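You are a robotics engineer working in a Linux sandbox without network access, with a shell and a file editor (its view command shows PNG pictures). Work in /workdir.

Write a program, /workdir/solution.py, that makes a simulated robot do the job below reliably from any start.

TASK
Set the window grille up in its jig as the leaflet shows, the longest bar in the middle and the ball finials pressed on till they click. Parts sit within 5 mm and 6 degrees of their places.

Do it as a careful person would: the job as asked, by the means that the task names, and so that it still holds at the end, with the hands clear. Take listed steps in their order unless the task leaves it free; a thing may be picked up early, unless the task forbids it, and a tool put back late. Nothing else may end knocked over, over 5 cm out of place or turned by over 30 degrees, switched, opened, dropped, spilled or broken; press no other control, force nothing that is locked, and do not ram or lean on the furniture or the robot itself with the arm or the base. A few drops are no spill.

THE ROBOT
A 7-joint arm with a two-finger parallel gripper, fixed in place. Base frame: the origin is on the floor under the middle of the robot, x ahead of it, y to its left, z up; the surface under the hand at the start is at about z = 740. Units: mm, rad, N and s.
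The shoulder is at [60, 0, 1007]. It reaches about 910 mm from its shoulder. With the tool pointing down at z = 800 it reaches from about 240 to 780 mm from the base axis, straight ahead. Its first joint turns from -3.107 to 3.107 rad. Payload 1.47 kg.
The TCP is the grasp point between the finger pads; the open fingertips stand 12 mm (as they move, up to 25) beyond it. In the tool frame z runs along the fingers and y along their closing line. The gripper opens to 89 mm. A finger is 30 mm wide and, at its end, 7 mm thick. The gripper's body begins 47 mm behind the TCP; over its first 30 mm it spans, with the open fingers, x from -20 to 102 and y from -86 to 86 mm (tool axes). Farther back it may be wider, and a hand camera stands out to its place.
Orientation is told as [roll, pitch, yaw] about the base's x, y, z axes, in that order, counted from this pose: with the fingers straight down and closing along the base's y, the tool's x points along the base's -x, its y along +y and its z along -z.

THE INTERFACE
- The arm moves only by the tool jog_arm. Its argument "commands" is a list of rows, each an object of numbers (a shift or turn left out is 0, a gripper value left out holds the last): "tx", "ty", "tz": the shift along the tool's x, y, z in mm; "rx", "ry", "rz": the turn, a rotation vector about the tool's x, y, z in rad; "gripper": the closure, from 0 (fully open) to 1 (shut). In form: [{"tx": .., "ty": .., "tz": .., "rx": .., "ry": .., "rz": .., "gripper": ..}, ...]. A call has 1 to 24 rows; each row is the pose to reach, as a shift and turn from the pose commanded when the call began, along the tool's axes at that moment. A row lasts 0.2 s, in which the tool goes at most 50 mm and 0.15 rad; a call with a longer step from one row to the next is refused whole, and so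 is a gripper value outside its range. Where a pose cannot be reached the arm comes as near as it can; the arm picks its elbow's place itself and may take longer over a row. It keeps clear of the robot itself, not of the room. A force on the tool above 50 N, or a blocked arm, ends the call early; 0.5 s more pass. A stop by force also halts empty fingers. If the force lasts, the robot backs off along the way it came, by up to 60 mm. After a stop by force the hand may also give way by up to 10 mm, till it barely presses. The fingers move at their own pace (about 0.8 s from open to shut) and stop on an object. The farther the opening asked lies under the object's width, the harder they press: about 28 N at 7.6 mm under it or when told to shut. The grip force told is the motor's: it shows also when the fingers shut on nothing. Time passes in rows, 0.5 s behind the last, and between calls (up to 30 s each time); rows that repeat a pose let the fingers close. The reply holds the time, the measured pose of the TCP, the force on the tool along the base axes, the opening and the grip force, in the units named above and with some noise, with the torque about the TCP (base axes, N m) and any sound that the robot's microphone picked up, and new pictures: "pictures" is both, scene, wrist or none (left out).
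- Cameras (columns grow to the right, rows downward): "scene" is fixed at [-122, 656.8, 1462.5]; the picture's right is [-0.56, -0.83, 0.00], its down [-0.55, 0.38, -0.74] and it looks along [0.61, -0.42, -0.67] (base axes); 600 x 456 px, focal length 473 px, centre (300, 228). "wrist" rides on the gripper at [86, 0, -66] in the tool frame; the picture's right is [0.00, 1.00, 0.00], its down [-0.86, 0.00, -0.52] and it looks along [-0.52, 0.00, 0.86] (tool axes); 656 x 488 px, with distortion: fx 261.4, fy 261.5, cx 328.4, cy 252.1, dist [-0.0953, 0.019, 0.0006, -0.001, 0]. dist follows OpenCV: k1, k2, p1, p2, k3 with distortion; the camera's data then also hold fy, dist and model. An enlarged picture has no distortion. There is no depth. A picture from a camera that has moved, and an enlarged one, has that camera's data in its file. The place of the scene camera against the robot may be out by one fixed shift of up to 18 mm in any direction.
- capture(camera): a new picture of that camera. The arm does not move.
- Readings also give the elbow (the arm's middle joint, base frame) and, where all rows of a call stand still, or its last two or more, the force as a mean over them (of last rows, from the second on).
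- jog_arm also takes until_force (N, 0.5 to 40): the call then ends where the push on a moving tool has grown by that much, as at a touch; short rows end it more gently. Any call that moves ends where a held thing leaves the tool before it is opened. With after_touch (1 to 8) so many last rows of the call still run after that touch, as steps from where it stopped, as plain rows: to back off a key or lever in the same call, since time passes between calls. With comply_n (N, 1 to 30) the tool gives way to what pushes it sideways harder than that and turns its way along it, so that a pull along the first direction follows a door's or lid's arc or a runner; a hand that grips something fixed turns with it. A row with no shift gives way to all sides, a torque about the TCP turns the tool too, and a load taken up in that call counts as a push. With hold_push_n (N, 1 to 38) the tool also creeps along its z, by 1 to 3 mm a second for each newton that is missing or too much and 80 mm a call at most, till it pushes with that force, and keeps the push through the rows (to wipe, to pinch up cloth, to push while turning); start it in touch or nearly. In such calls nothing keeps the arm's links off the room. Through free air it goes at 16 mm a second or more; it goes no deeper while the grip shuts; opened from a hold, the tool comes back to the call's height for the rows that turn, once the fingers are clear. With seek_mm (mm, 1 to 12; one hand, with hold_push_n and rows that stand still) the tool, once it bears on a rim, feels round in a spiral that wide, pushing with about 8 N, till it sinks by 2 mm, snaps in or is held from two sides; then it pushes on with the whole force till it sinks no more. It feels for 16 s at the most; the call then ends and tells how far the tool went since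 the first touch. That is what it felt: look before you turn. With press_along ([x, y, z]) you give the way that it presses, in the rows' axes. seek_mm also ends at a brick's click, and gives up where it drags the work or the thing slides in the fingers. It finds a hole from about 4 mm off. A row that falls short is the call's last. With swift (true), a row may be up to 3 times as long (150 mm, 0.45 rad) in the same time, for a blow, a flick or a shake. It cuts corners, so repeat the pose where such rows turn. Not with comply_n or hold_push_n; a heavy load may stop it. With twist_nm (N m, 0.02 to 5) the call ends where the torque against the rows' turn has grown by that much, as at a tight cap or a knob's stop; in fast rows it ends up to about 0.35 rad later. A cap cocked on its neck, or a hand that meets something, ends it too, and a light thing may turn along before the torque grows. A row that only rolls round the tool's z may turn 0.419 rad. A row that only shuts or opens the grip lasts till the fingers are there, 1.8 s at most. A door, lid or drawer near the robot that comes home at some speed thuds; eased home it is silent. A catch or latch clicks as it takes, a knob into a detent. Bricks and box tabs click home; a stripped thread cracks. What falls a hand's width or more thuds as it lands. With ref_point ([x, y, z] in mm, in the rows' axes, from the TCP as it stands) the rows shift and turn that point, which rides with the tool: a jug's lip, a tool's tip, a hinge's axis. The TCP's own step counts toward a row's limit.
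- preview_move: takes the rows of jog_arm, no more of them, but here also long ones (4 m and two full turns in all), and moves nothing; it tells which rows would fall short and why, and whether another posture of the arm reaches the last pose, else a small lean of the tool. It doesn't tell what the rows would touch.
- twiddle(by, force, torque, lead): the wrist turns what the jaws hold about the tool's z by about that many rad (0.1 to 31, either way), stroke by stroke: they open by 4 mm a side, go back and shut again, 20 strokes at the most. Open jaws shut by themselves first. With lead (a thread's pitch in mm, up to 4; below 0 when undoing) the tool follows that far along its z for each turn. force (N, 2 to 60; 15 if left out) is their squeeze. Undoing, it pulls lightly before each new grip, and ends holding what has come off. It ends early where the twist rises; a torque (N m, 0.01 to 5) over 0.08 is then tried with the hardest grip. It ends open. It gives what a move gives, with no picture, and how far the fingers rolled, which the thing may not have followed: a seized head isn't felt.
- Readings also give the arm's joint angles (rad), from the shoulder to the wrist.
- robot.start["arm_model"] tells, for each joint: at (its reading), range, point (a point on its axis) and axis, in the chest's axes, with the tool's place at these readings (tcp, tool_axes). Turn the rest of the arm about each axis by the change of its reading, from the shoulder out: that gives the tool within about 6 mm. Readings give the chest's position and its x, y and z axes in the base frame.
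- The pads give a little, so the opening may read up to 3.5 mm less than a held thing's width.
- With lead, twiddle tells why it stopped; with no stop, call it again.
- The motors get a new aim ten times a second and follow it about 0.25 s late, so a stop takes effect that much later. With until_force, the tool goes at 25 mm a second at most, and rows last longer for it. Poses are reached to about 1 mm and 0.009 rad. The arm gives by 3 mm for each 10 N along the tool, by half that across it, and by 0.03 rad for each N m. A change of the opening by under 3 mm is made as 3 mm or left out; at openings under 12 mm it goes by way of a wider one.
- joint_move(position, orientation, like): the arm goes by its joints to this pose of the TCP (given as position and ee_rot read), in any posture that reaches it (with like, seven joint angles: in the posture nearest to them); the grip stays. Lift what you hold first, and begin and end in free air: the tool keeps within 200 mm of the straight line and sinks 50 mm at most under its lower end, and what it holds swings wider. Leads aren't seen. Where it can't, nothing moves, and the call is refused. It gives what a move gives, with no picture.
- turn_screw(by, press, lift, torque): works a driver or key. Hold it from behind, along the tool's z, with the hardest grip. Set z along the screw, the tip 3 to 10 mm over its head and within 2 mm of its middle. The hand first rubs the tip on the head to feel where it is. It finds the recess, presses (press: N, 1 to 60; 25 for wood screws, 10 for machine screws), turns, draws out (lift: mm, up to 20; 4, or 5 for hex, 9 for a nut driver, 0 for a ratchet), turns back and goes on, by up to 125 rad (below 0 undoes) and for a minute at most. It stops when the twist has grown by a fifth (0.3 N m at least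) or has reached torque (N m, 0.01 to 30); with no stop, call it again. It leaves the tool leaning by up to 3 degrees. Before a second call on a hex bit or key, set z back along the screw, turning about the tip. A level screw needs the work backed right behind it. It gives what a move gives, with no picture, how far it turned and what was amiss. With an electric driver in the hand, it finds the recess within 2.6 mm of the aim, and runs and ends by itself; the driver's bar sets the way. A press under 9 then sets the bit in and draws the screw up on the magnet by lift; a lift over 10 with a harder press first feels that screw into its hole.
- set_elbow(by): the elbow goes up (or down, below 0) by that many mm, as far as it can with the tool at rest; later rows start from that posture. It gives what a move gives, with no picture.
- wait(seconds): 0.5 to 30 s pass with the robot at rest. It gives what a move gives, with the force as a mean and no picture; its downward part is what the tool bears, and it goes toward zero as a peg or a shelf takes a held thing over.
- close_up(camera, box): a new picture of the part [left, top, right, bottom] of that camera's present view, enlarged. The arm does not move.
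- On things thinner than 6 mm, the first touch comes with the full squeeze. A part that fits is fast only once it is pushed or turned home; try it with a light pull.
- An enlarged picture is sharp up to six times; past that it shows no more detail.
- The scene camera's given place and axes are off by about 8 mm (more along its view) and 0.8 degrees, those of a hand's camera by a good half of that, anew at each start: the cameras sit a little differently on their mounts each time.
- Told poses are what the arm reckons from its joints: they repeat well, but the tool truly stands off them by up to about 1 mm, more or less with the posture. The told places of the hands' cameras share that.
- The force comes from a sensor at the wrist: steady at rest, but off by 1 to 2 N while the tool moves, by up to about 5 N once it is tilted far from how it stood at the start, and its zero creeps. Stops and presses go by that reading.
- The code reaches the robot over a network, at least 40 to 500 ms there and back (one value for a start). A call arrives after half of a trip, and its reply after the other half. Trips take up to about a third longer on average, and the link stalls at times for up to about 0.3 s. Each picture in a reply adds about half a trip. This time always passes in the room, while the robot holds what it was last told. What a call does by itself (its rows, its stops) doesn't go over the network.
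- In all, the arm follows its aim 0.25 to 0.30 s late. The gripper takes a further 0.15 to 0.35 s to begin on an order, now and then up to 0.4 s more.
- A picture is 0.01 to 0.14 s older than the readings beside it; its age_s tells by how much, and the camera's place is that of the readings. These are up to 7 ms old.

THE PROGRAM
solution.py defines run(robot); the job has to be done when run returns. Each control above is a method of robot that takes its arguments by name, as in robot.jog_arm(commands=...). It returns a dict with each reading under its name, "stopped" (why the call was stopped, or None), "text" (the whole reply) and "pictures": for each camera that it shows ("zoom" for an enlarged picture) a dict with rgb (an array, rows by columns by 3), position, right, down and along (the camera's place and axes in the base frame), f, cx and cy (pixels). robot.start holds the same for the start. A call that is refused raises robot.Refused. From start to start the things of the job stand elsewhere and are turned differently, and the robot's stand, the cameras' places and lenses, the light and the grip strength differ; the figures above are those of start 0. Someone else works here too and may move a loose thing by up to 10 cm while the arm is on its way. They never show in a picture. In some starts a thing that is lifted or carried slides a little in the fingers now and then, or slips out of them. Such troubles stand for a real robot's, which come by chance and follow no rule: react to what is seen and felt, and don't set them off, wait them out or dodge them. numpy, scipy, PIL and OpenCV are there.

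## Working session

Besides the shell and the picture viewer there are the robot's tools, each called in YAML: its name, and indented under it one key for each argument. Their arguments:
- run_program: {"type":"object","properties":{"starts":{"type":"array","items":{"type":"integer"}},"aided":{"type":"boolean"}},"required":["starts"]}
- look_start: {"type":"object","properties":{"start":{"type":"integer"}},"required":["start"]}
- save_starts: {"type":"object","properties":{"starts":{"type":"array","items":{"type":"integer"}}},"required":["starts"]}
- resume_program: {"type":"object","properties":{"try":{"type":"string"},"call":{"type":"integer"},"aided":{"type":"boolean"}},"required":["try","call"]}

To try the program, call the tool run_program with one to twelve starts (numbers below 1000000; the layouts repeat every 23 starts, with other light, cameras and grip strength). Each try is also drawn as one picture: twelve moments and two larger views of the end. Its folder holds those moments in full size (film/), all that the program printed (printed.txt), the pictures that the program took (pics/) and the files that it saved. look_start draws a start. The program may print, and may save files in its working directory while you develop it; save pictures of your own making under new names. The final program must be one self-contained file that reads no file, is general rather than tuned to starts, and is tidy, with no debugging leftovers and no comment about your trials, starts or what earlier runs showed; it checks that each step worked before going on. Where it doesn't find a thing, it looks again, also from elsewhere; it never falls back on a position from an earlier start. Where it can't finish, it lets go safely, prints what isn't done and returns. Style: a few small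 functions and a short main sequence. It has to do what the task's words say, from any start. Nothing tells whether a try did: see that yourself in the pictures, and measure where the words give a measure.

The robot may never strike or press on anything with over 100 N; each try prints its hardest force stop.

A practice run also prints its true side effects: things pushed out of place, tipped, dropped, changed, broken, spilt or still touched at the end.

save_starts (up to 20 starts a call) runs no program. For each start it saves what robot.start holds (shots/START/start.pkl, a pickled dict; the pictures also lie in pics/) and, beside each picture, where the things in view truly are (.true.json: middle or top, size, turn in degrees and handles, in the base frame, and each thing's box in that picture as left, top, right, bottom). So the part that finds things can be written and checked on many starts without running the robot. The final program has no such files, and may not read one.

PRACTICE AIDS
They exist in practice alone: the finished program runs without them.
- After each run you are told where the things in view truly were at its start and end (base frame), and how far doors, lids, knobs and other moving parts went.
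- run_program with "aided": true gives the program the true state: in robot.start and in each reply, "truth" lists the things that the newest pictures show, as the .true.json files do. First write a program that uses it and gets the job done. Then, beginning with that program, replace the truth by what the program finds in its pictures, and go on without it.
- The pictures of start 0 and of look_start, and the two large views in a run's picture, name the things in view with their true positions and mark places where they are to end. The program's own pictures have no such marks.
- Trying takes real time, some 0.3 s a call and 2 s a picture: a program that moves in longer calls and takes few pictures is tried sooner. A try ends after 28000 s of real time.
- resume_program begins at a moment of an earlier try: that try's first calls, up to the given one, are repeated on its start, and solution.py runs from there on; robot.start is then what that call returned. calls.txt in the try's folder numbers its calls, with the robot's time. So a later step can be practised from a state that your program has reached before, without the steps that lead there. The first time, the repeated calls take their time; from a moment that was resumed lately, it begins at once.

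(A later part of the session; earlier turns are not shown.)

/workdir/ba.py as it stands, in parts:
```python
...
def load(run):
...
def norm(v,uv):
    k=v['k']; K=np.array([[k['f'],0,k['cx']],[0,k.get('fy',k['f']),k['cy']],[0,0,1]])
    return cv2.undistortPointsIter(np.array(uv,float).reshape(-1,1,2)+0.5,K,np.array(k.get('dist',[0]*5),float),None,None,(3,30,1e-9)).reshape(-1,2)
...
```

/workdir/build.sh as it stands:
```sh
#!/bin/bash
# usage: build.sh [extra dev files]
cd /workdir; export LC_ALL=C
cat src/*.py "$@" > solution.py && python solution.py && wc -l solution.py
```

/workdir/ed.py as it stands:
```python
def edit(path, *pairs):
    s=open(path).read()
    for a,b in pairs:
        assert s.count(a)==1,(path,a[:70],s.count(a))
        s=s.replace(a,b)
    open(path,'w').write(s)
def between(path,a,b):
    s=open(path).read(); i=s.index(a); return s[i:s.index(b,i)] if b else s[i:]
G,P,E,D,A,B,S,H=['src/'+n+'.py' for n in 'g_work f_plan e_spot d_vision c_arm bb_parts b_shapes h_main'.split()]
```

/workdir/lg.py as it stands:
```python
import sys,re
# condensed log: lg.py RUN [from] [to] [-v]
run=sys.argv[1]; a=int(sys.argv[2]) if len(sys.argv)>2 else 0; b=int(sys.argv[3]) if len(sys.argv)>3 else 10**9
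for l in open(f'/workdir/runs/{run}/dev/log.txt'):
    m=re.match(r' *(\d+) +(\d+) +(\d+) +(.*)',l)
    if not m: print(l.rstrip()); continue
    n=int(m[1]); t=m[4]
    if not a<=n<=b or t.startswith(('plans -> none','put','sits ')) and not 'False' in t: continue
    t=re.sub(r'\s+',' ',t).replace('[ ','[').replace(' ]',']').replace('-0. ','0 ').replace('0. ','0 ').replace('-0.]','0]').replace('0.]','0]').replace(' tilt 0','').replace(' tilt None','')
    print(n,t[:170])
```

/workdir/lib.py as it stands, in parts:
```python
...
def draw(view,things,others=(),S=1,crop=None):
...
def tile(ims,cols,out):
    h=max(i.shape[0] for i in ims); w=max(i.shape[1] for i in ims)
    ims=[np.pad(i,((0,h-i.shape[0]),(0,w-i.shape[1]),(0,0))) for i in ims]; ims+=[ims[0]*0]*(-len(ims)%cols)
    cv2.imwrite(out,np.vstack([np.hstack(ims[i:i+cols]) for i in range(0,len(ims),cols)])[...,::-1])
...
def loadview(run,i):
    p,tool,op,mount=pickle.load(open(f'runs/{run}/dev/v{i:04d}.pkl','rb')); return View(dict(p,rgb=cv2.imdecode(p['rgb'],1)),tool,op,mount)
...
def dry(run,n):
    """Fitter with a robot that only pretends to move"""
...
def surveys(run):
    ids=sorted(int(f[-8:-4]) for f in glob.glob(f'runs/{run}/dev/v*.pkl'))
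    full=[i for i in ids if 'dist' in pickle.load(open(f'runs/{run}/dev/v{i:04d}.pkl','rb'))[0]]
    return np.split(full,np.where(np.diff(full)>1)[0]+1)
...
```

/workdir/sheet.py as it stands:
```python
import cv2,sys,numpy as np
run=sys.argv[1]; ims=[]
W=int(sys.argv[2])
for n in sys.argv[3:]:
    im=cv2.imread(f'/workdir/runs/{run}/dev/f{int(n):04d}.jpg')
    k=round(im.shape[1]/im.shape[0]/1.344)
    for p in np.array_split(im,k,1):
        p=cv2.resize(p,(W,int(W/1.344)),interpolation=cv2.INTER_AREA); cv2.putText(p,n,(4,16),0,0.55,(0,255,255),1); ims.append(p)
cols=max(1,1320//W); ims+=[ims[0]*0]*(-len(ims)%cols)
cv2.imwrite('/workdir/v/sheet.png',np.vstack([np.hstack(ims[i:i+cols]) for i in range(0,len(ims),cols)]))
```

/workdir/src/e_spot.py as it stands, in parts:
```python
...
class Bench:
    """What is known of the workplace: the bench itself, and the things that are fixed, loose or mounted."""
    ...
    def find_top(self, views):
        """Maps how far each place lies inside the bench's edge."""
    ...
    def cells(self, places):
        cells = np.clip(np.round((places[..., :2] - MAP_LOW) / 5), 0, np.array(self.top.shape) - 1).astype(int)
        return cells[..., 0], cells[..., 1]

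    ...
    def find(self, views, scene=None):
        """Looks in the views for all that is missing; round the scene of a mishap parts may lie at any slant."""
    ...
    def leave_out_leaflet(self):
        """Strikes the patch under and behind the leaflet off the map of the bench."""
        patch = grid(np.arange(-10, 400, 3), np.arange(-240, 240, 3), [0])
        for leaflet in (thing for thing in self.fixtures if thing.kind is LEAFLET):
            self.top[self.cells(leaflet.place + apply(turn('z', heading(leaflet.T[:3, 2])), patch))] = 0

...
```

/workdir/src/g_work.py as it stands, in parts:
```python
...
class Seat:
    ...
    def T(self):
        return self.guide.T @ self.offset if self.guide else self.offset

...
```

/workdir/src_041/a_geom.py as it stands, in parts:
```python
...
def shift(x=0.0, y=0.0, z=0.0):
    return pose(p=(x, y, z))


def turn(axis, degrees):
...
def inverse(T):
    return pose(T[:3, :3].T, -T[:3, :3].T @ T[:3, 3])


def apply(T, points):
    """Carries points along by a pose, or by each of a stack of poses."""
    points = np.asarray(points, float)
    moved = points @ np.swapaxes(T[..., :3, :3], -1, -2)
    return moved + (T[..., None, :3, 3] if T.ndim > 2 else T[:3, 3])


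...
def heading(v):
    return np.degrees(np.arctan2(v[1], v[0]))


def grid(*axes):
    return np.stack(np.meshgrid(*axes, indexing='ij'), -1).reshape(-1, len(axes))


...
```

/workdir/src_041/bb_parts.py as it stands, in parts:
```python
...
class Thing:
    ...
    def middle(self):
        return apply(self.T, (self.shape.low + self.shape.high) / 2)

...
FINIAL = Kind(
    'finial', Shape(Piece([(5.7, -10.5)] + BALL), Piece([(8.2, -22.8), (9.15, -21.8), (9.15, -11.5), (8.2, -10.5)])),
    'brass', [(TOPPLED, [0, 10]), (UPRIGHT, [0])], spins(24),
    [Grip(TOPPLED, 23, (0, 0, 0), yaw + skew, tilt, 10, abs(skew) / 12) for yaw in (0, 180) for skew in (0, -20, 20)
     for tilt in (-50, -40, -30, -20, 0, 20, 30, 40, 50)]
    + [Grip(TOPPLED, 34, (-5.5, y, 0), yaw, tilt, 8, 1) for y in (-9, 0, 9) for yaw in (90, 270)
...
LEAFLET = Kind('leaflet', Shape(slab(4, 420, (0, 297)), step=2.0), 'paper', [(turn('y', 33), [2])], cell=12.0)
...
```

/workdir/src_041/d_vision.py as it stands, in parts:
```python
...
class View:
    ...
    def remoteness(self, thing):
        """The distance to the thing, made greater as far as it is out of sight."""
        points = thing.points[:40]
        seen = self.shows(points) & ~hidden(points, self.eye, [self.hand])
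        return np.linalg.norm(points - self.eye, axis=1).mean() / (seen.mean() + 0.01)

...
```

View /workdir/runs/042_start98/film.png

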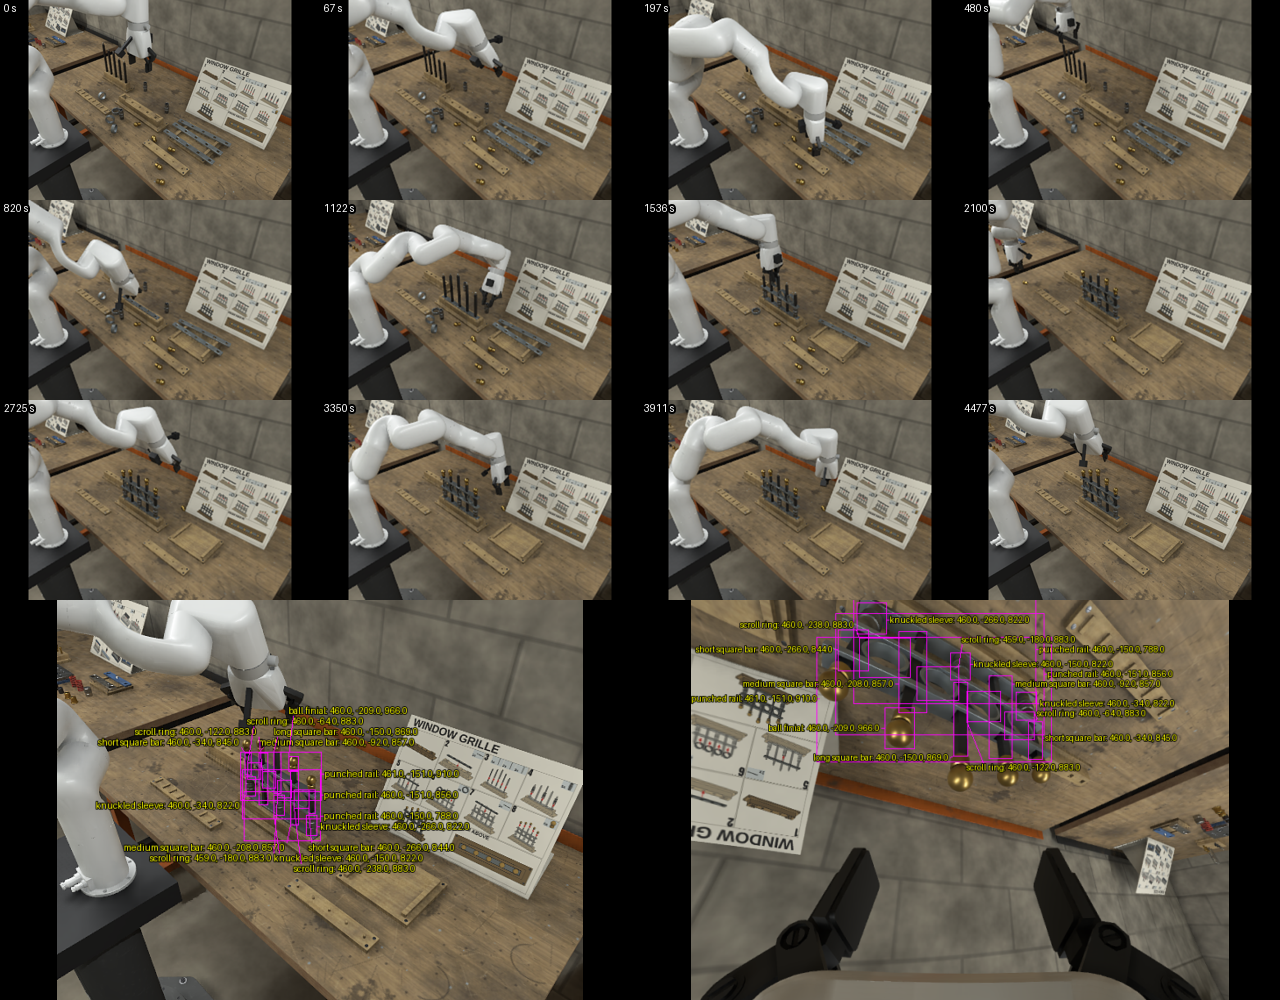

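```bash
cd /workdir && cat src/bb_parts.py | sed -n 1,400p | grep -n -i "leaflet" ; cat > t_leaf.py <<'EOF'
from lib import *
r='042_start98'; S=sorted(int(p[-8:-4]) for p in glob.glob(f'runs/{r}/dev/s[0-9]*.pkl'))
f=dry(r,S[-1]); b=f.bench
L=[t for t in b.fixtures if t.kind is LEAFLET][0]; print(L.T, L.shape.low, L.shape.high)
F=shift(*L.place)@turn('z',heading(L.T[:3,2])); print('finial in leaflet frame',apply(inverse(F),[652,-283,750]))
b.loose=[]
SV=surveys(r); print([len(s) for s in SV])
V=[loadview(r,i) for i in SV[1]]
t=Thing(FINIAL,shift(652,-283,740)@FINIAL.rests[0])
V.sort(key=lambda v:v.remoteness(t))
tile([draw(v,[L],[],1) for v in V[:6]],3,'v/x.png')
EOF
OMP_NUM_THREADS=1 python t_leaf.py
```

```text
151:LEAFLET = Kind('leaflet', Shape(slab(4, 420, (0, 297)), step=2.0), 'paper', [(turn('y', 33), [2])], cell=12.0)
154:STOCK = {LEAFLET: 1, FINIAL: 5, RAIL: 3, RING: 4, LONG_BAR: 1, MEDIUM_BAR: 2, SHORT_BAR: 2, SLEEVE: 3,
[[   0.85   -0.09    0.52  663.01]
 [   0.08    1.      0.04 -518.36]
 [  -0.52    0.01    0.85  746.69]
 [   0.      0.      0.      1.  ]] [  -2. -210.    0.] [  2. 210. 297.]
finial in leaflet frame [  7.22 235.5    3.31]
[15, 15, 16, 16, 15, 15, 15, 30, 15, 16, 15, 15, 16, 15, 16, 15, 16, 16, 15]
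```

View /workdir/v/x.png

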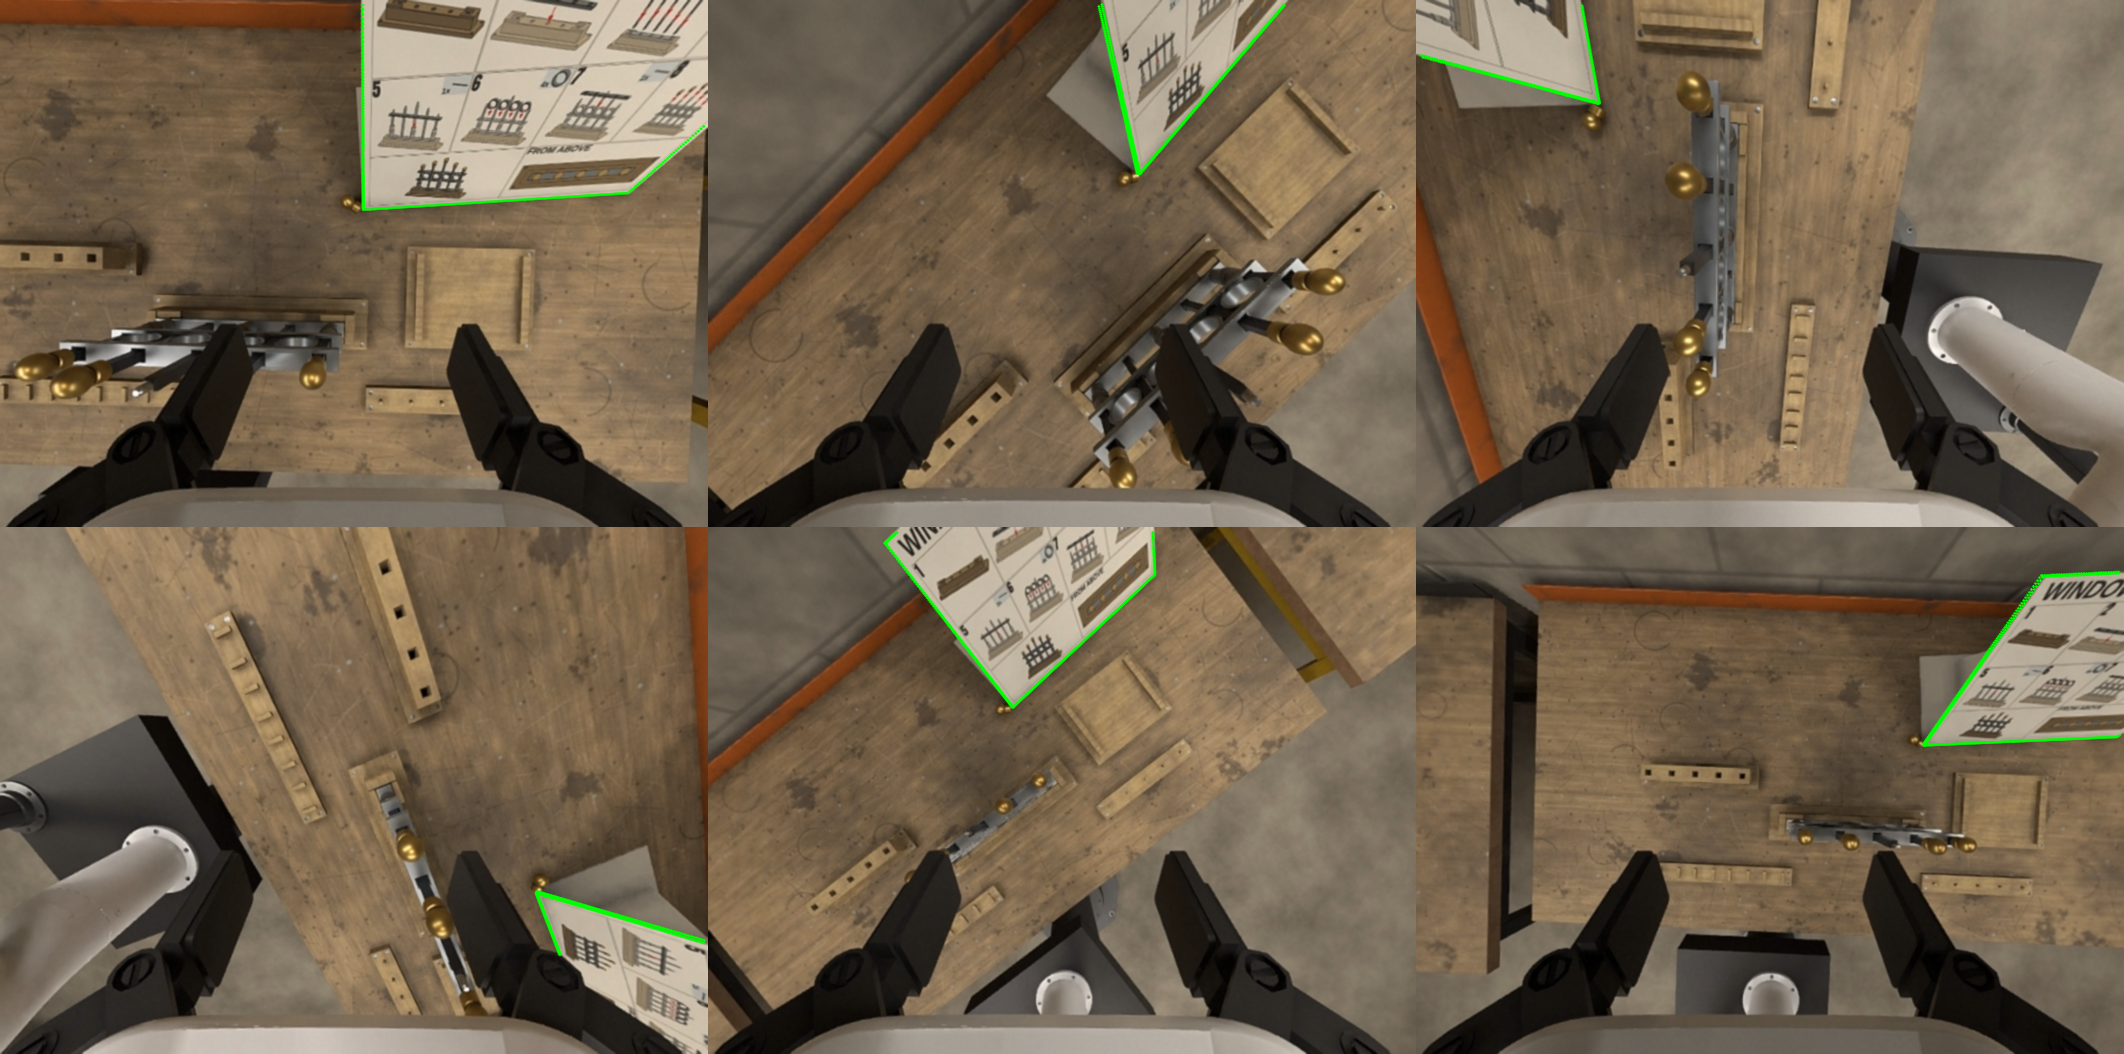

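```bash
cd /workdir && nproc && free -g | head -2 && cat > t_leaf2.py <<'EOF'
from lib import *
import multiprocessing as mp
cv2.setNumThreads(1)
def leave(self):
    patch = grid(np.arange(0, 400, 3), np.arange(-213, 214, 3), [0])
    for leaflet in (thing for thing in self.fixtures if thing.kind is LEAFLET):
        self.top[self.cells(leaflet.place + apply(turn('z', heading(leaflet.T[:3, 2])), patch))] = 0
old=Bench.leave_out_leaflet
def job(r):
    S=sorted(int(p[-8:-4]) for p in glob.glob(f'runs/{r}/dev/s[0-9]*.pkl'))
    b=dry(r,S[0]).bench; ref=b.things; V=[loadview(r,i) for i in surveys(r)[0][:17]]
    for v in V: v.T=v.told@b.mount
    out=[]
    for fn in (old,leave):
        Bench.leave_out_leaflet=fn; b.fixtures,b.loose=[],[]; b.find_top(V); b.find(V)
        out.append([(t.kind.name,*t.middle[:2].round()) for t in b.things if not any(o.kind is t.kind and np.linalg.norm(o.middle-t.middle)<25 for o in ref)])
    if r=='042_start98':
        b2=dry(r,S[-1]).bench; b2.top=b.top
        for s in surveys(r)[1:6]:
            b2.loose=[]; b2.find([loadview(r,i) for i in s]); out.append([t.middle.round() for t in b2.loose])
    return r,out
runs=[p[5:] for p in sorted(glob.glob('runs/04[012]_start*'))]
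with mp.Pool(3) as p:
    for r,o in p.imap(job,runs): print(r,*o,flush=True)
EOF
OMP_NUM_THREADS=1 timeout 570 python t_leaf2.py
```

```text
2
               total        used        free      shared  buff/cache   available
Mem:               3           0           2           0           0           3
040_start60 [] []
040_start61 [] []
040_start62 [] []
040_start63 [] []
040_start64 [('medium bar', np.float64(604.0), np.float64(78.0)), ('short bar', np.float64(857.0), np.float64(551.0))] [('medium bar', np.float64(604.0), np.float64(78.0)), ('short bar', np.float64(857.0), np.float64(551.0))]
040_start65 [] []
040_start66 [] []
040_start69 [] []
041_start67 [] []
041_start68 [('finial', np.float64(1048.0), np.float64(-83.0))] [('finial', np.float64(1048.0), np.float64(-83.0))]
041_start70 [] []
041_start71 [] []
041_start72 [] []
041_start73 [] []
041_start74 [] []
041_start75 [] []
042_start76 [] []
042_start77 [] []
042_start78 [] []
042_start79 [('medium bar', np.float64(605.0), np.float64(78.0)), ('short bar', np.float64(606.0), np.float64(175.0))] [('medium bar', np.float64(605.0), np.float64(78.0)), ('short bar', np.float64(606.0), np.float64(175.0))]
042_start80 [] []
042_start81 [] []
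042_start82 [('finial', np.float64(337.0), np.float64(-868.0)), ('medium bar', np.float64(605.0), np.float64(79.0)), ('short bar', np.float64(606.0), np.float64(175.0))] [('finial', np.float64(337.0), np.float64(-868.0)), ('medium bar', np.float64(605.0), np.float64(79.0)), ('short bar', np.float64(606.0), np.float64(175.0))]
042_start98 [] [] [array([ 645., -287.,  751.])] [array([ 651., -290.,  750.])] [array([ 655., -296.,  751.])] [array([ 654., -293.,  752.])] [array([ 651., -289.,  750.])]
```

```bash
cd /workdir && python - <<'EOF'
from ed import *
edit(E,("grid(np.arange(-10, 400, 3), np.arange(-240, 240, 3), [0])","grid(np.arange(0, 400, 3), np.arange(-213, 214, 3), [0])"))
EOF
python lg.py 042_start79 0 520 | grep -v "credit\|finial\|ring\|sleeve\|rail" | cut -c1-170 | awk '!/examine -> True/' | head -60; python sheet.py 042_start81 600 104
```

```text
0 start 79 /workdir/runs/042_start79
0 survey 
58 best -> leaflet [747. -355. 873.]
58 best -> long bar [605. 270 869.]
58 best -> medium bar [605. 222. 856.] medium bar [605. 78. 857.]
58 best -> short bar [605. 126. 844.] short bar [606. 175. 844.]
58 best -> jig [509. -151. 765.]
58 best -> peg board [389. -441. 749.]
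58 best -> bar rack [605. 175. 763.]
58 gauge -> 739.7 mount [5.2 -3.3 10.2]
58 feel_bench seen 739.7 mount [5.2 -3.3 10.2]
64 ~ jog_arm row 13: F changed by as z 764.2 F [0.1, -0.1, 0.6] op 0.0
65 feel_bench -> 740.4
65 best -> leaflet [747. -354. 874.]
65 best -> long bar [605. 270 870]
65 best -> medium bar [605. 222. 857.] medium bar [605. 78. 858.]
65 best -> short bar [605. 126. 845.] short bar [606. 175. 845.]
65 best -> jig [509. -151. 766.]
65 best -> peg board [389. -440 750]
65 best -> bar rack [605. 175. 763.]
65 gauge -> 740.4 mount [5.3 -3. 9.6]
218 examine long bar [421. -94.9 244.4]
231 fit#13 long bar m=0.74 d=[0 0 0] r=[0 0 0] 
231 fit#14 tenon m=0.61 d=[0 0.1 0] r=[0 0 0] 
231 examine medium bar [373.1 -95.4 219.1]
245 fit#15 medium bar m=0.77 d=[0 0 0] r=[0 0 0] 
245 fit#16 tenon m=0.66 d=[0 0 0] r=[0 0 0] 
245 examine medium bar [228.6 -95. 220.4]
258 fit#17 medium bar m=0.48 d=[0 0 0] r=[0 0 0] 
258 fit#18 tenon m=0.10 d=[-0.4 0 0.6] r=[0 0 0] 
258 examine -> False
258 survey 
310 best -> medium bar [606. 79. 857.]
310 examine medium bar [230.1 -95.7 219.8]
321 fit#19 medium bar m=0.47 d=[0 0 0] r=[0 0 0] 
321 fit#20 tenon m=0.10 d=[0 -0.6 0.5] r=[0 0 0] 
321 examine -> False
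321 survey 
374 best -> medium bar [604. 78. 858.]
374 examine medium bar [228.9 -95.4 220]
385 fit#21 medium bar m=0.47 d=[0 0 0.2] r=[0 0 0] 
385 fit#22 tenon m=0.08 d=[0.4 0 -1.4] r=[0 0 0] 
385 examine -> False
385 examine short bar [276.9 -94.7 194.6]
394 fit#23 short bar m=0.68 d=[0 0 0] r=[0 0 0] 
394 fit#24 tenon m=0.52 d=[0 0.1 0] r=[0 0 0] 
394 examine short bar [326. -97.1 194.8]
407 fit#25 short bar m=0.51 d=[0 0 1.3] r=[0 0 0] 
407 fit#26 tenon m=0.10 d=[0.2 0.1 1.1] r=[0 0 0] 
407 examine -> False
407 survey 
464 best -> medium bar [605. 175. 857.]
464 best -> short bar [604. 78. 845.]
464 examine short bar [229.2 -94.8 194.7]
476 fit#27 short bar m=0.72 d=[0 0 0] r=[0 0 0] 
476 fit#28 tenon m=0.49 d=[0 0.1 0] r=[0 0 0] 
519 examine jig [0 0 0]
```

View /workdir/v/sheet.png

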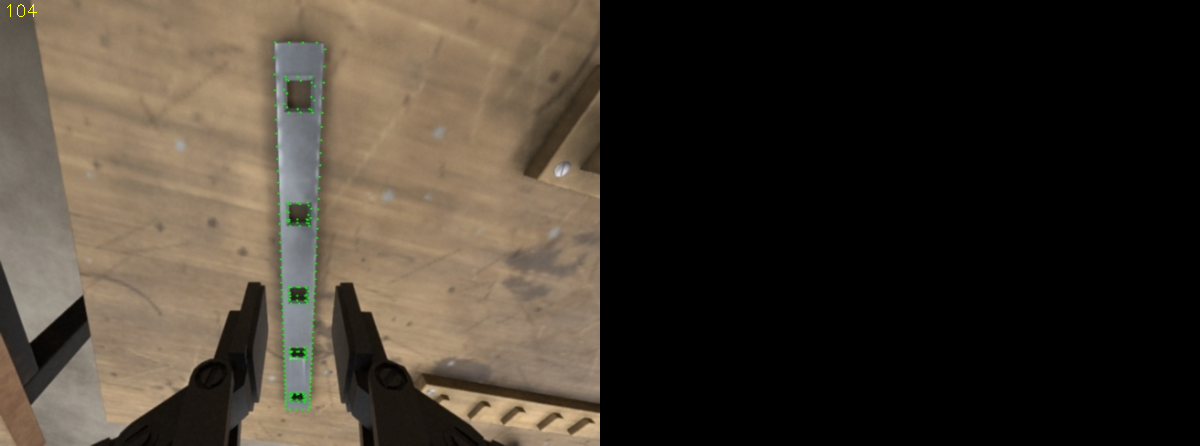

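```bash
cd /workdir && grep -n "rail" runs/042_start81/dev/log.txt | grep "examine\|take\|best" | cut -c1-150; sed -n 783,792p runs/042_start81/calls.txt; grep feel_bench runs/042_start81/dev/log.txt; python - <<'EOF'
from lib import *
r='042_start81'
for n in (104,105,106,107,108):
    try:
        d=pickle.load(open(f'runs/{r}/dev/f{n:04d}.pkl','rb')); print(n,d['kind'],d['T'][:3,3],heading(d['T'][:3,0]))
    except Exception as e: print(n,e)
EOF
```

```text
5:  49     61    9    best -> rail [765.  15. 764.] rail [804.  53. 764.] rail [852.  98. 763.]
12:  49     61   18    best -> rail rack [796.  46. 749.]
22:  55     94   28    best -> rail [765.  14. 766.] rail [804.  53. 766.] rail [852.  98. 765.]
29:  55     94   35    best -> rail rack [796.  46. 751.]
54: 114    222   66  examine rail [-330.5    9.7   26.6]
58: 126    246   73  examine rail [-330.7  -45.6   25.8]
62: 138    271   79  examine rail [-332.8 -111.1   24.9]
123: 313    592  127  examine rail rack [-330.1  -34.2    0.2]
143: 358    678  146   take rail [-327.9   10.    49.7] yaw 180 tilt 10
160: 390    732  155  take rail [-304.6 -111.7   50.1] yaw -3 tilt -35
171: 423    792  158  examine rail [554.2  37.6   3. ]
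339: 779   1388  207   take rail [561.8   8.9  24.4] yaw -76 tilt -0
341: 790   1408  207    TROUBLE in take the fingers missed the rail
345: 838   1470  212     best -> rail [187. 661. 745.]
346: 838   1470  212    examine rail [536.1 -38.7   3. ]
352: 850   1495  223   take rail [-297.5  -44.9   48.9] yaw 180 tilt 10
458:1057   1825  240    TROUBLE in blocker the rail cannot be taken hold of
466:1067   1845  241    examine rail [546.3  -0.2   1.9]
489:1094   1890  252    TROUBLE in blocker the rail cannot be taken hold of
497:1104   1910  252    examine rail [508.1 -10.4   2.3]
520:1131   1954  263   take rail [528.2 -33.5  25.7] yaw -65 tilt -5
783 1397.9 s jog_arm
784 1399.1 s wait
785 1399.3 s close_up
786 1400.6 s jog_arm
787 1401.6 s jog_arm
788 1405.3 s jog_arm
789 1406.6 s jog_arm
790 1408.1 s jog_arm
791 1409.2 s wait
792 1410.4 s wait
  49     61   21   feel_bench seen 738.8 mount [-1.4  5.  -1.8]
  55     94   21   feel_bench -> 740.7
104 rail [119.97 619.99 744.12] 59.476634701792875
105 rail [186.96 661.16 743.84] 58.97645848503566
106 rail [803.38  52.99 766.13] 135.04052187328261
107 'T'
108 'T'
```

```bash
cd /workdir && cp -r src src_043 && ./build.sh && awk 'length>120' solution.py; grep -n -i "open(\|pickle\|print(\|truth\|trial\|start [0-9]\|debug\|TODO" solution.py; python -m pyflakes solution.py 2>&1 | head; cat src/a_geom.py src/bb_parts.py
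```

```text
1831 solution.py
1711:            print(f'Trying again: {trouble}.')
1831:        print(f'Stopped, as {trouble}. Not mounted: {", ".join(left)}.')
python3.13: No module named pyflakes
"""Builds the window grille in its jig: rail, bars, sleeves, rail, rings, rail, finials.

Everything is found with the wrist camera. Units are mm, rad and N; poses are 4 x 4 matrices.
"""
import contextlib
import copy
import functools
import itertools

import cv2
import numpy as np
from scipy.optimize import least_squares
from scipy.spatial import cKDTree
from scipy.spatial.distance import cdist
from scipy.spatial.transform import Rotation

UP = np.array([0.0, 0.0, 1.0])


class Trouble(Exception):
    """A step did not go as planned."""


# ---------------------------------------------------------------- geometry

def pose(R=np.eye(3), p=(0, 0, 0)):
    """A pose, or a stack of poses."""
    T = np.zeros((*np.shape(p)[:-1], 4, 4))
    T[..., :3, :3], T[..., :3, 3], T[..., 3, 3] = R, p, 1
    return T


def shift(x=0.0, y=0.0, z=0.0):
    return pose(p=(x, y, z))


def turn(axis, degrees):
    k = 'xyz'.index(axis)
    i, j = (k + 1) % 3, (k + 2) % 3
    T = np.eye(4)
    T[i, i] = T[j, j] = np.cos(np.radians(degrees))
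    T[j, i] = np.sin(np.radians(degrees))
    T[i, j] = -T[j, i]
    return T


def inverse(T):
    return pose(T[:3, :3].T, -T[:3, :3].T @ T[:3, 3])


def apply(T, points):
    """Carries points along by a pose, or by each of a stack of poses."""
    points = np.asarray(points, float)
    moved = points @ np.swapaxes(T[..., :3, :3], -1, -2)
    return moved + (T[..., None, :3, 3] if T.ndim > 2 else T[:3, 3])


def unit(v):
    return v / np.maximum(np.linalg.norm(v, axis=-1, keepdims=True), 1e-9)


def rotvec(R):
    return Rotation.from_matrix(R).as_rotvec()


def matrix(vector):
    return Rotation.from_rotvec(vector).as_matrix()


def heading(v):
    return np.degrees(np.arctan2(v[1], v[0]))


def grid(*axes):
    return np.stack(np.meshgrid(*axes, indexing='ij'), -1).reshape(-1, len(axes))


DOWNWARD = turn('x', 180)


def hand(yaw, tilt):
    """Fingers down with the camera toward the heading yaw, then swung by tilt so that the camera rises."""
    return turn('z', yaw) @ DOWNWARD @ turn('y', tilt)



# ---------------------------------------------------------------- the parts and the workplace

PITCH, SLACK = 58, 9
STATIONS = PITCH * np.arange(-2, 3)
JIG_TOP, SOCKET_FLOOR = 44, 14
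UPRIGHT, ON_SIDE, TOPPLED = np.eye(4), turn('y', 90), turn('y', 84)


class Kind:
    """A sort of thing: its shape, the colour it is told by, and its rests as (attitude, heights of the support).

    It is looked for in steps of cell mm, and believed in once its edges match better than sure.
    """

    def __init__(self, name, shape, colour, rests, spins=(), grips=(), cell=3.0, sure=0.3):
        self.name, self.shape, self.colour, self.cell, self.sure = name, shape, colour, cell, sure
        self.spins = np.array(spins)
        self.grips = [grip for grip in grips if not shape.holds(apply(inverse(grip.held), grip.body)).any()]
        self.rests = [shift(z=height - apply(attitude, shape.skin)[:, 2].min()) @ attitude
                      for attitude, heights in rests for height in heights]


class Thing:
    def __init__(self, kind, T):
        self.kind, self.shape, self.T, self.examined = kind, kind.shape, T, False

    @property
    def place(self):
        return self.T[:3, 3]

    @property
    def middle(self):
        return apply(self.T, (self.shape.low + self.shape.high) / 2)

    @property
    def points(self):
        return apply(self.T, self.shape.sample)

    @property
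    def socketed(self):
        """Whether this is a bar that stands in a socket."""
        return self.kind in BARS and self.T[2, 2] > 0.997

    @property
    def fallen(self):
        return self.kind in BARS and not self.socketed

    @property
    def foot(self):
        return np.r_[self.middle[:2], self.points[:, 2].min()]


def spins(count, reversible=False):
    """The turns that leave a part looking the same."""
    return [turn('z', 360 * k / count) @ turn('y', end) for k in range(count) for end in (0, 180)[:1 + reversible]]


class Hold:
    """A part's pose in the hand, and the width that the fingers have on it."""

    def __init__(self, held, width):
        self.held, self.width, self.points = held, width, hand_points(width + SLACK, width)

    def shortfall(self, T, terrain):
        """How far above this pose the hand has to stop."""
        depth = terrain.depths(apply(T, self.points))[:, 0].max()
        return depth + min(0.2 + depth / 10, 1.5) if depth > 0 else 0.0


class Grip(Hold):
    """A way to take a part lying in this attitude: the pads close on the anchor, at most depth under it."""

    def __init__(self, attitude, width, anchor, yaw, tilt, depth, cost=0.0, beyond=0.0):
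        down, tip = -hand(yaw, tilt)[2, :3], fingertip(width)
        pad, corner = np.array([0, 0, tip - 12 + beyond]), np.array([15 * np.sign(down[0]), 0, tip])
        pad += max((corner - pad) @ down - depth, 0) * down
        super().__init__(inverse(shift(*anchor) @ hand(yaw, tilt) @ shift(*-pad)) @ attitude, width)
        self.attitude, self.cost = attitude, cost

    @property
    def body(self):
        return self.points[self.points[:, 2] < -30]

    def clears(self, thing, T):
        """Whether the hand can come down to this pose with no more than its fingers near the thing."""
        way = apply(T, self.body) + UP * np.arange(0, 120, 6)[:, None, None]
        return not thing.shape.holds(apply(inverse(thing.T), way.reshape(-1, 3))).any()


def bar_shape(length):
    return Shape(Piece([(4, -length), (5, 1 - length), (5, -14), (3.5, -11)], (0, 0)),
                 Piece([(3.45, -11), (3.45, -1.5), (2, 0)]))


def bar_kind(name, length):
    grips = [Grip(UPRIGHT, 10, (0, 0, -26), 0, tilt, 30) for tilt in range(-60, 51, 10)]
    grips += [Grip(ON_SIDE, 10, (-60, 0, 0), yaw, tilt, 4) for yaw in (0, 180) for tilt in range(-50, 51, 10)]
    grips += [Grip(ON_SIDE, 10, (x, 0, 0), yaw, tilt, 4, 1.5) for x in (-35, -90, -120, -150) for yaw in (0, 180)
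              for tilt in (-45, -20, 0, 20, 45)]
    rests = [(UPRIGHT, [SOCKET_FLOOR]), (ON_SIDE, [0, 10])]
    return Kind(name, bar_shape(length), 'iron', rests, spins(4), grips, sure=0.43)


def fixture_kind(name, length, width, *pieces):
    return Kind(name, Shape(slab(length, width, (0, 10)), *pieces), 'pale', [(UPRIGHT, [0])], cell=6.0, sure=0.25)


BARS = bar_kind('short bar', 181), bar_kind('medium bar', 206), bar_kind('long bar', 231)
SHORT_BAR, MEDIUM_BAR, LONG_BAR = BARS
TENON = Kind('tenon', bar_shape(15.2), 'steel', [])
RAIL = Kind(
    'rail', Shape(slab(270, 22, (-4, 4)), *[
        Piece([(7, -4.01), (5.6, -2.6), (5.6, 2.6), (7, 4.01)], (0, 0), (x, 0), True) for x in STATIONS]),
    'steel', [(UPRIGHT, [22, 0, 10])], spins(2, True),
    [Grip(UPRIGHT, 22, (x, 0, 0), 0, tilt, depth, ((x / 40) ** 2 + abs(tilt) / 80) * (9 + abs(tilt)) / depth / 2)
     for x in (0, -20, 20, -30, 30, -40, 40) for tilt in range(-40, 41, 5) for depth in (3, 9)], cell=4.0, sure=0.38)
SLEEVE = Kind(
    'sleeve', Shape(Piece([(10.5, -30), (10.5, -10), (12.3, -8), (11.4, -6.5), (13, 0), (11.4, 6.5),
                           (12.3, 8), (10.5, 10), (10.5, 30)]),
                    Piece([(8.7, -30.01), (7.7, -29), (7.7, 29), (8.7, 30.01)], hollow=True)),
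    'iron', [(UPRIGHT, [0, 10]), (ON_SIDE, [0, 10])], spins(24, True),
    [Grip(UPRIGHT, 21, (0, 0, 21), 0, tilt, 10) for tilt in (-55, -45, -38, -32, -20, 0, 30, 45, 55, 65)]
    + [Grip(ON_SIDE, 21, (x, 0, 0), 0, tilt, 9) for x in (-22, 22) for tilt in range(-50, 51, 10)])
RING = Kind(
    'ring', Shape(Piece([(23, -8), (23, 8)]), Piece([(19.5, -8.01), (19.5, 8.01)], hollow=True)),
    'steel', [(ON_SIDE, [0, 10]), (UPRIGHT, [0, 10])], spins(72, True),
    [Grip(ON_SIDE, 16, (0, 0, 0), 90, 0, 30, beyond=22)]
    + [Grip(ON_SIDE, 46, (0, 0, 0), 0, tilt, 8, 1) for tilt in (-35, 0, 35)]
    + [Grip(UPRIGHT, 46, (0, 0, 0), 0, tilt, 6.5) for tilt in range(-60, 61, 15)], sure=0.33)
BALL = [(11.3 * np.cos(a), 11.3 * np.sin(a)) for a in np.radians(range(-40, 91, 5))]
FINIAL = Kind(
    'finial', Shape(Piece([(5.7, -10.5)] + BALL), Piece([(8.2, -22.8), (9.15, -21.8), (9.15, -11.5), (8.2, -10.5)])),
    'brass', [(TOPPLED, [0, 10]), (UPRIGHT, [0])], spins(24),
    [Grip(TOPPLED, 23, (0, 0, 0), yaw + skew, tilt, 10, abs(skew) / 12) for yaw in (0, 180) for skew in (0, -20, 20)
     for tilt in (-50, -40, -30, -20, 0, 20, 30, 40, 50)]
    + [Grip(TOPPLED, 34, (-5.5, y, 0), yaw, tilt, 8, 1) for y in (-9, 0, 9) for yaw in (90, 270)
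       for tilt in (-35, 0, 35, 55)]
    + [Grip(UPRIGHT, 23, (0, 0, 0), 0, tilt, 12, 4) for tilt in (-40, -20, 0, 20)])

JIG = fixture_kind('jig', 340, 79, slab(300, 43, (10, JIG_TOP)), *[
    Piece([(5.2, SOCKET_FLOOR), (5.2, JIG_TOP - 0.9), (6.1, JIG_TOP + 0.01)], (0, 0), (x, 0), True) for x in STATIONS],
    *[slab(14, 43, (JIG_TOP, 50), x) for x in (-143, 143)],
    *[slab(35, 10, (JIG_TOP, 50), x, y) for x in (-118.5, 118.5) for y in (-16.5, 16.5)])
BAR_RACK = fixture_kind('bar rack', 256, 52, slab(232, 30, (10, 44)))
RAIL_RACK = fixture_kind('rail rack', 200, 160, *[slab(11, 140, (10, 22), x) for x in (-81, 81)])
CRADLE = fixture_kind('ring cradle', 310, 40, *[slab(6, 24, (10, 15), 76.7 * k + x) for k in np.arange(-1.5, 2)
                                                for x in (-20, 20)])
PEG_BOARD = fixture_kind('peg board', 240, 40, *[Piece([(2.5, 10), (2.5, 17)], at=(48 * k, 0)) for k in range(-2, 3)])
LEAFLET = Kind('leaflet', Shape(slab(4, 420, (0, 297)), step=2.0), 'paper', [(turn('y', 33), [2])], cell=12.0)
GRILLE = Kind('grille', Shape(slab(270, 26, (JIG_TOP, 245))), 'iron', [])

STOCK = {LEAFLET: 1, FINIAL: 5, RAIL: 3, RING: 4, LONG_BAR: 1, MEDIUM_BAR: 2, SHORT_BAR: 2, SLEEVE: 3,
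         JIG: 1, RAIL_RACK: 1, CRADLE: 1, PEG_BOARD: 1, BAR_RACK: 1}
MAP_LOW, MAP_HIGH = np.array([-400.0, -1100.0]), np.array([1300.0, 1300.0])
```

```bash
cd /workdir && rm -rf runs/*/pics; md5sum solution.py; tail -12 solution.py
```

```text
f56191478447a06c5d41c4b268474d73  solution.py
        fitter.install(Seat(FINIAL, shift(z=12), bars[k]))


def run(robot):
    fitter = Fitter(robot)
    try:
        build(fitter)
    except Trouble as trouble:
        mounted = [thing.kind for thing in fitter.bench.mounted] if fitter.bench else []
        left = [f'{count - mounted.count(kind)} x {kind.name}' for kind, count in STOCK.items()
                if kind.grips and mounted.count(kind) < count]
        print(f'Stopped, as {trouble}. Not mounted: {", ".join(left)}.')
```

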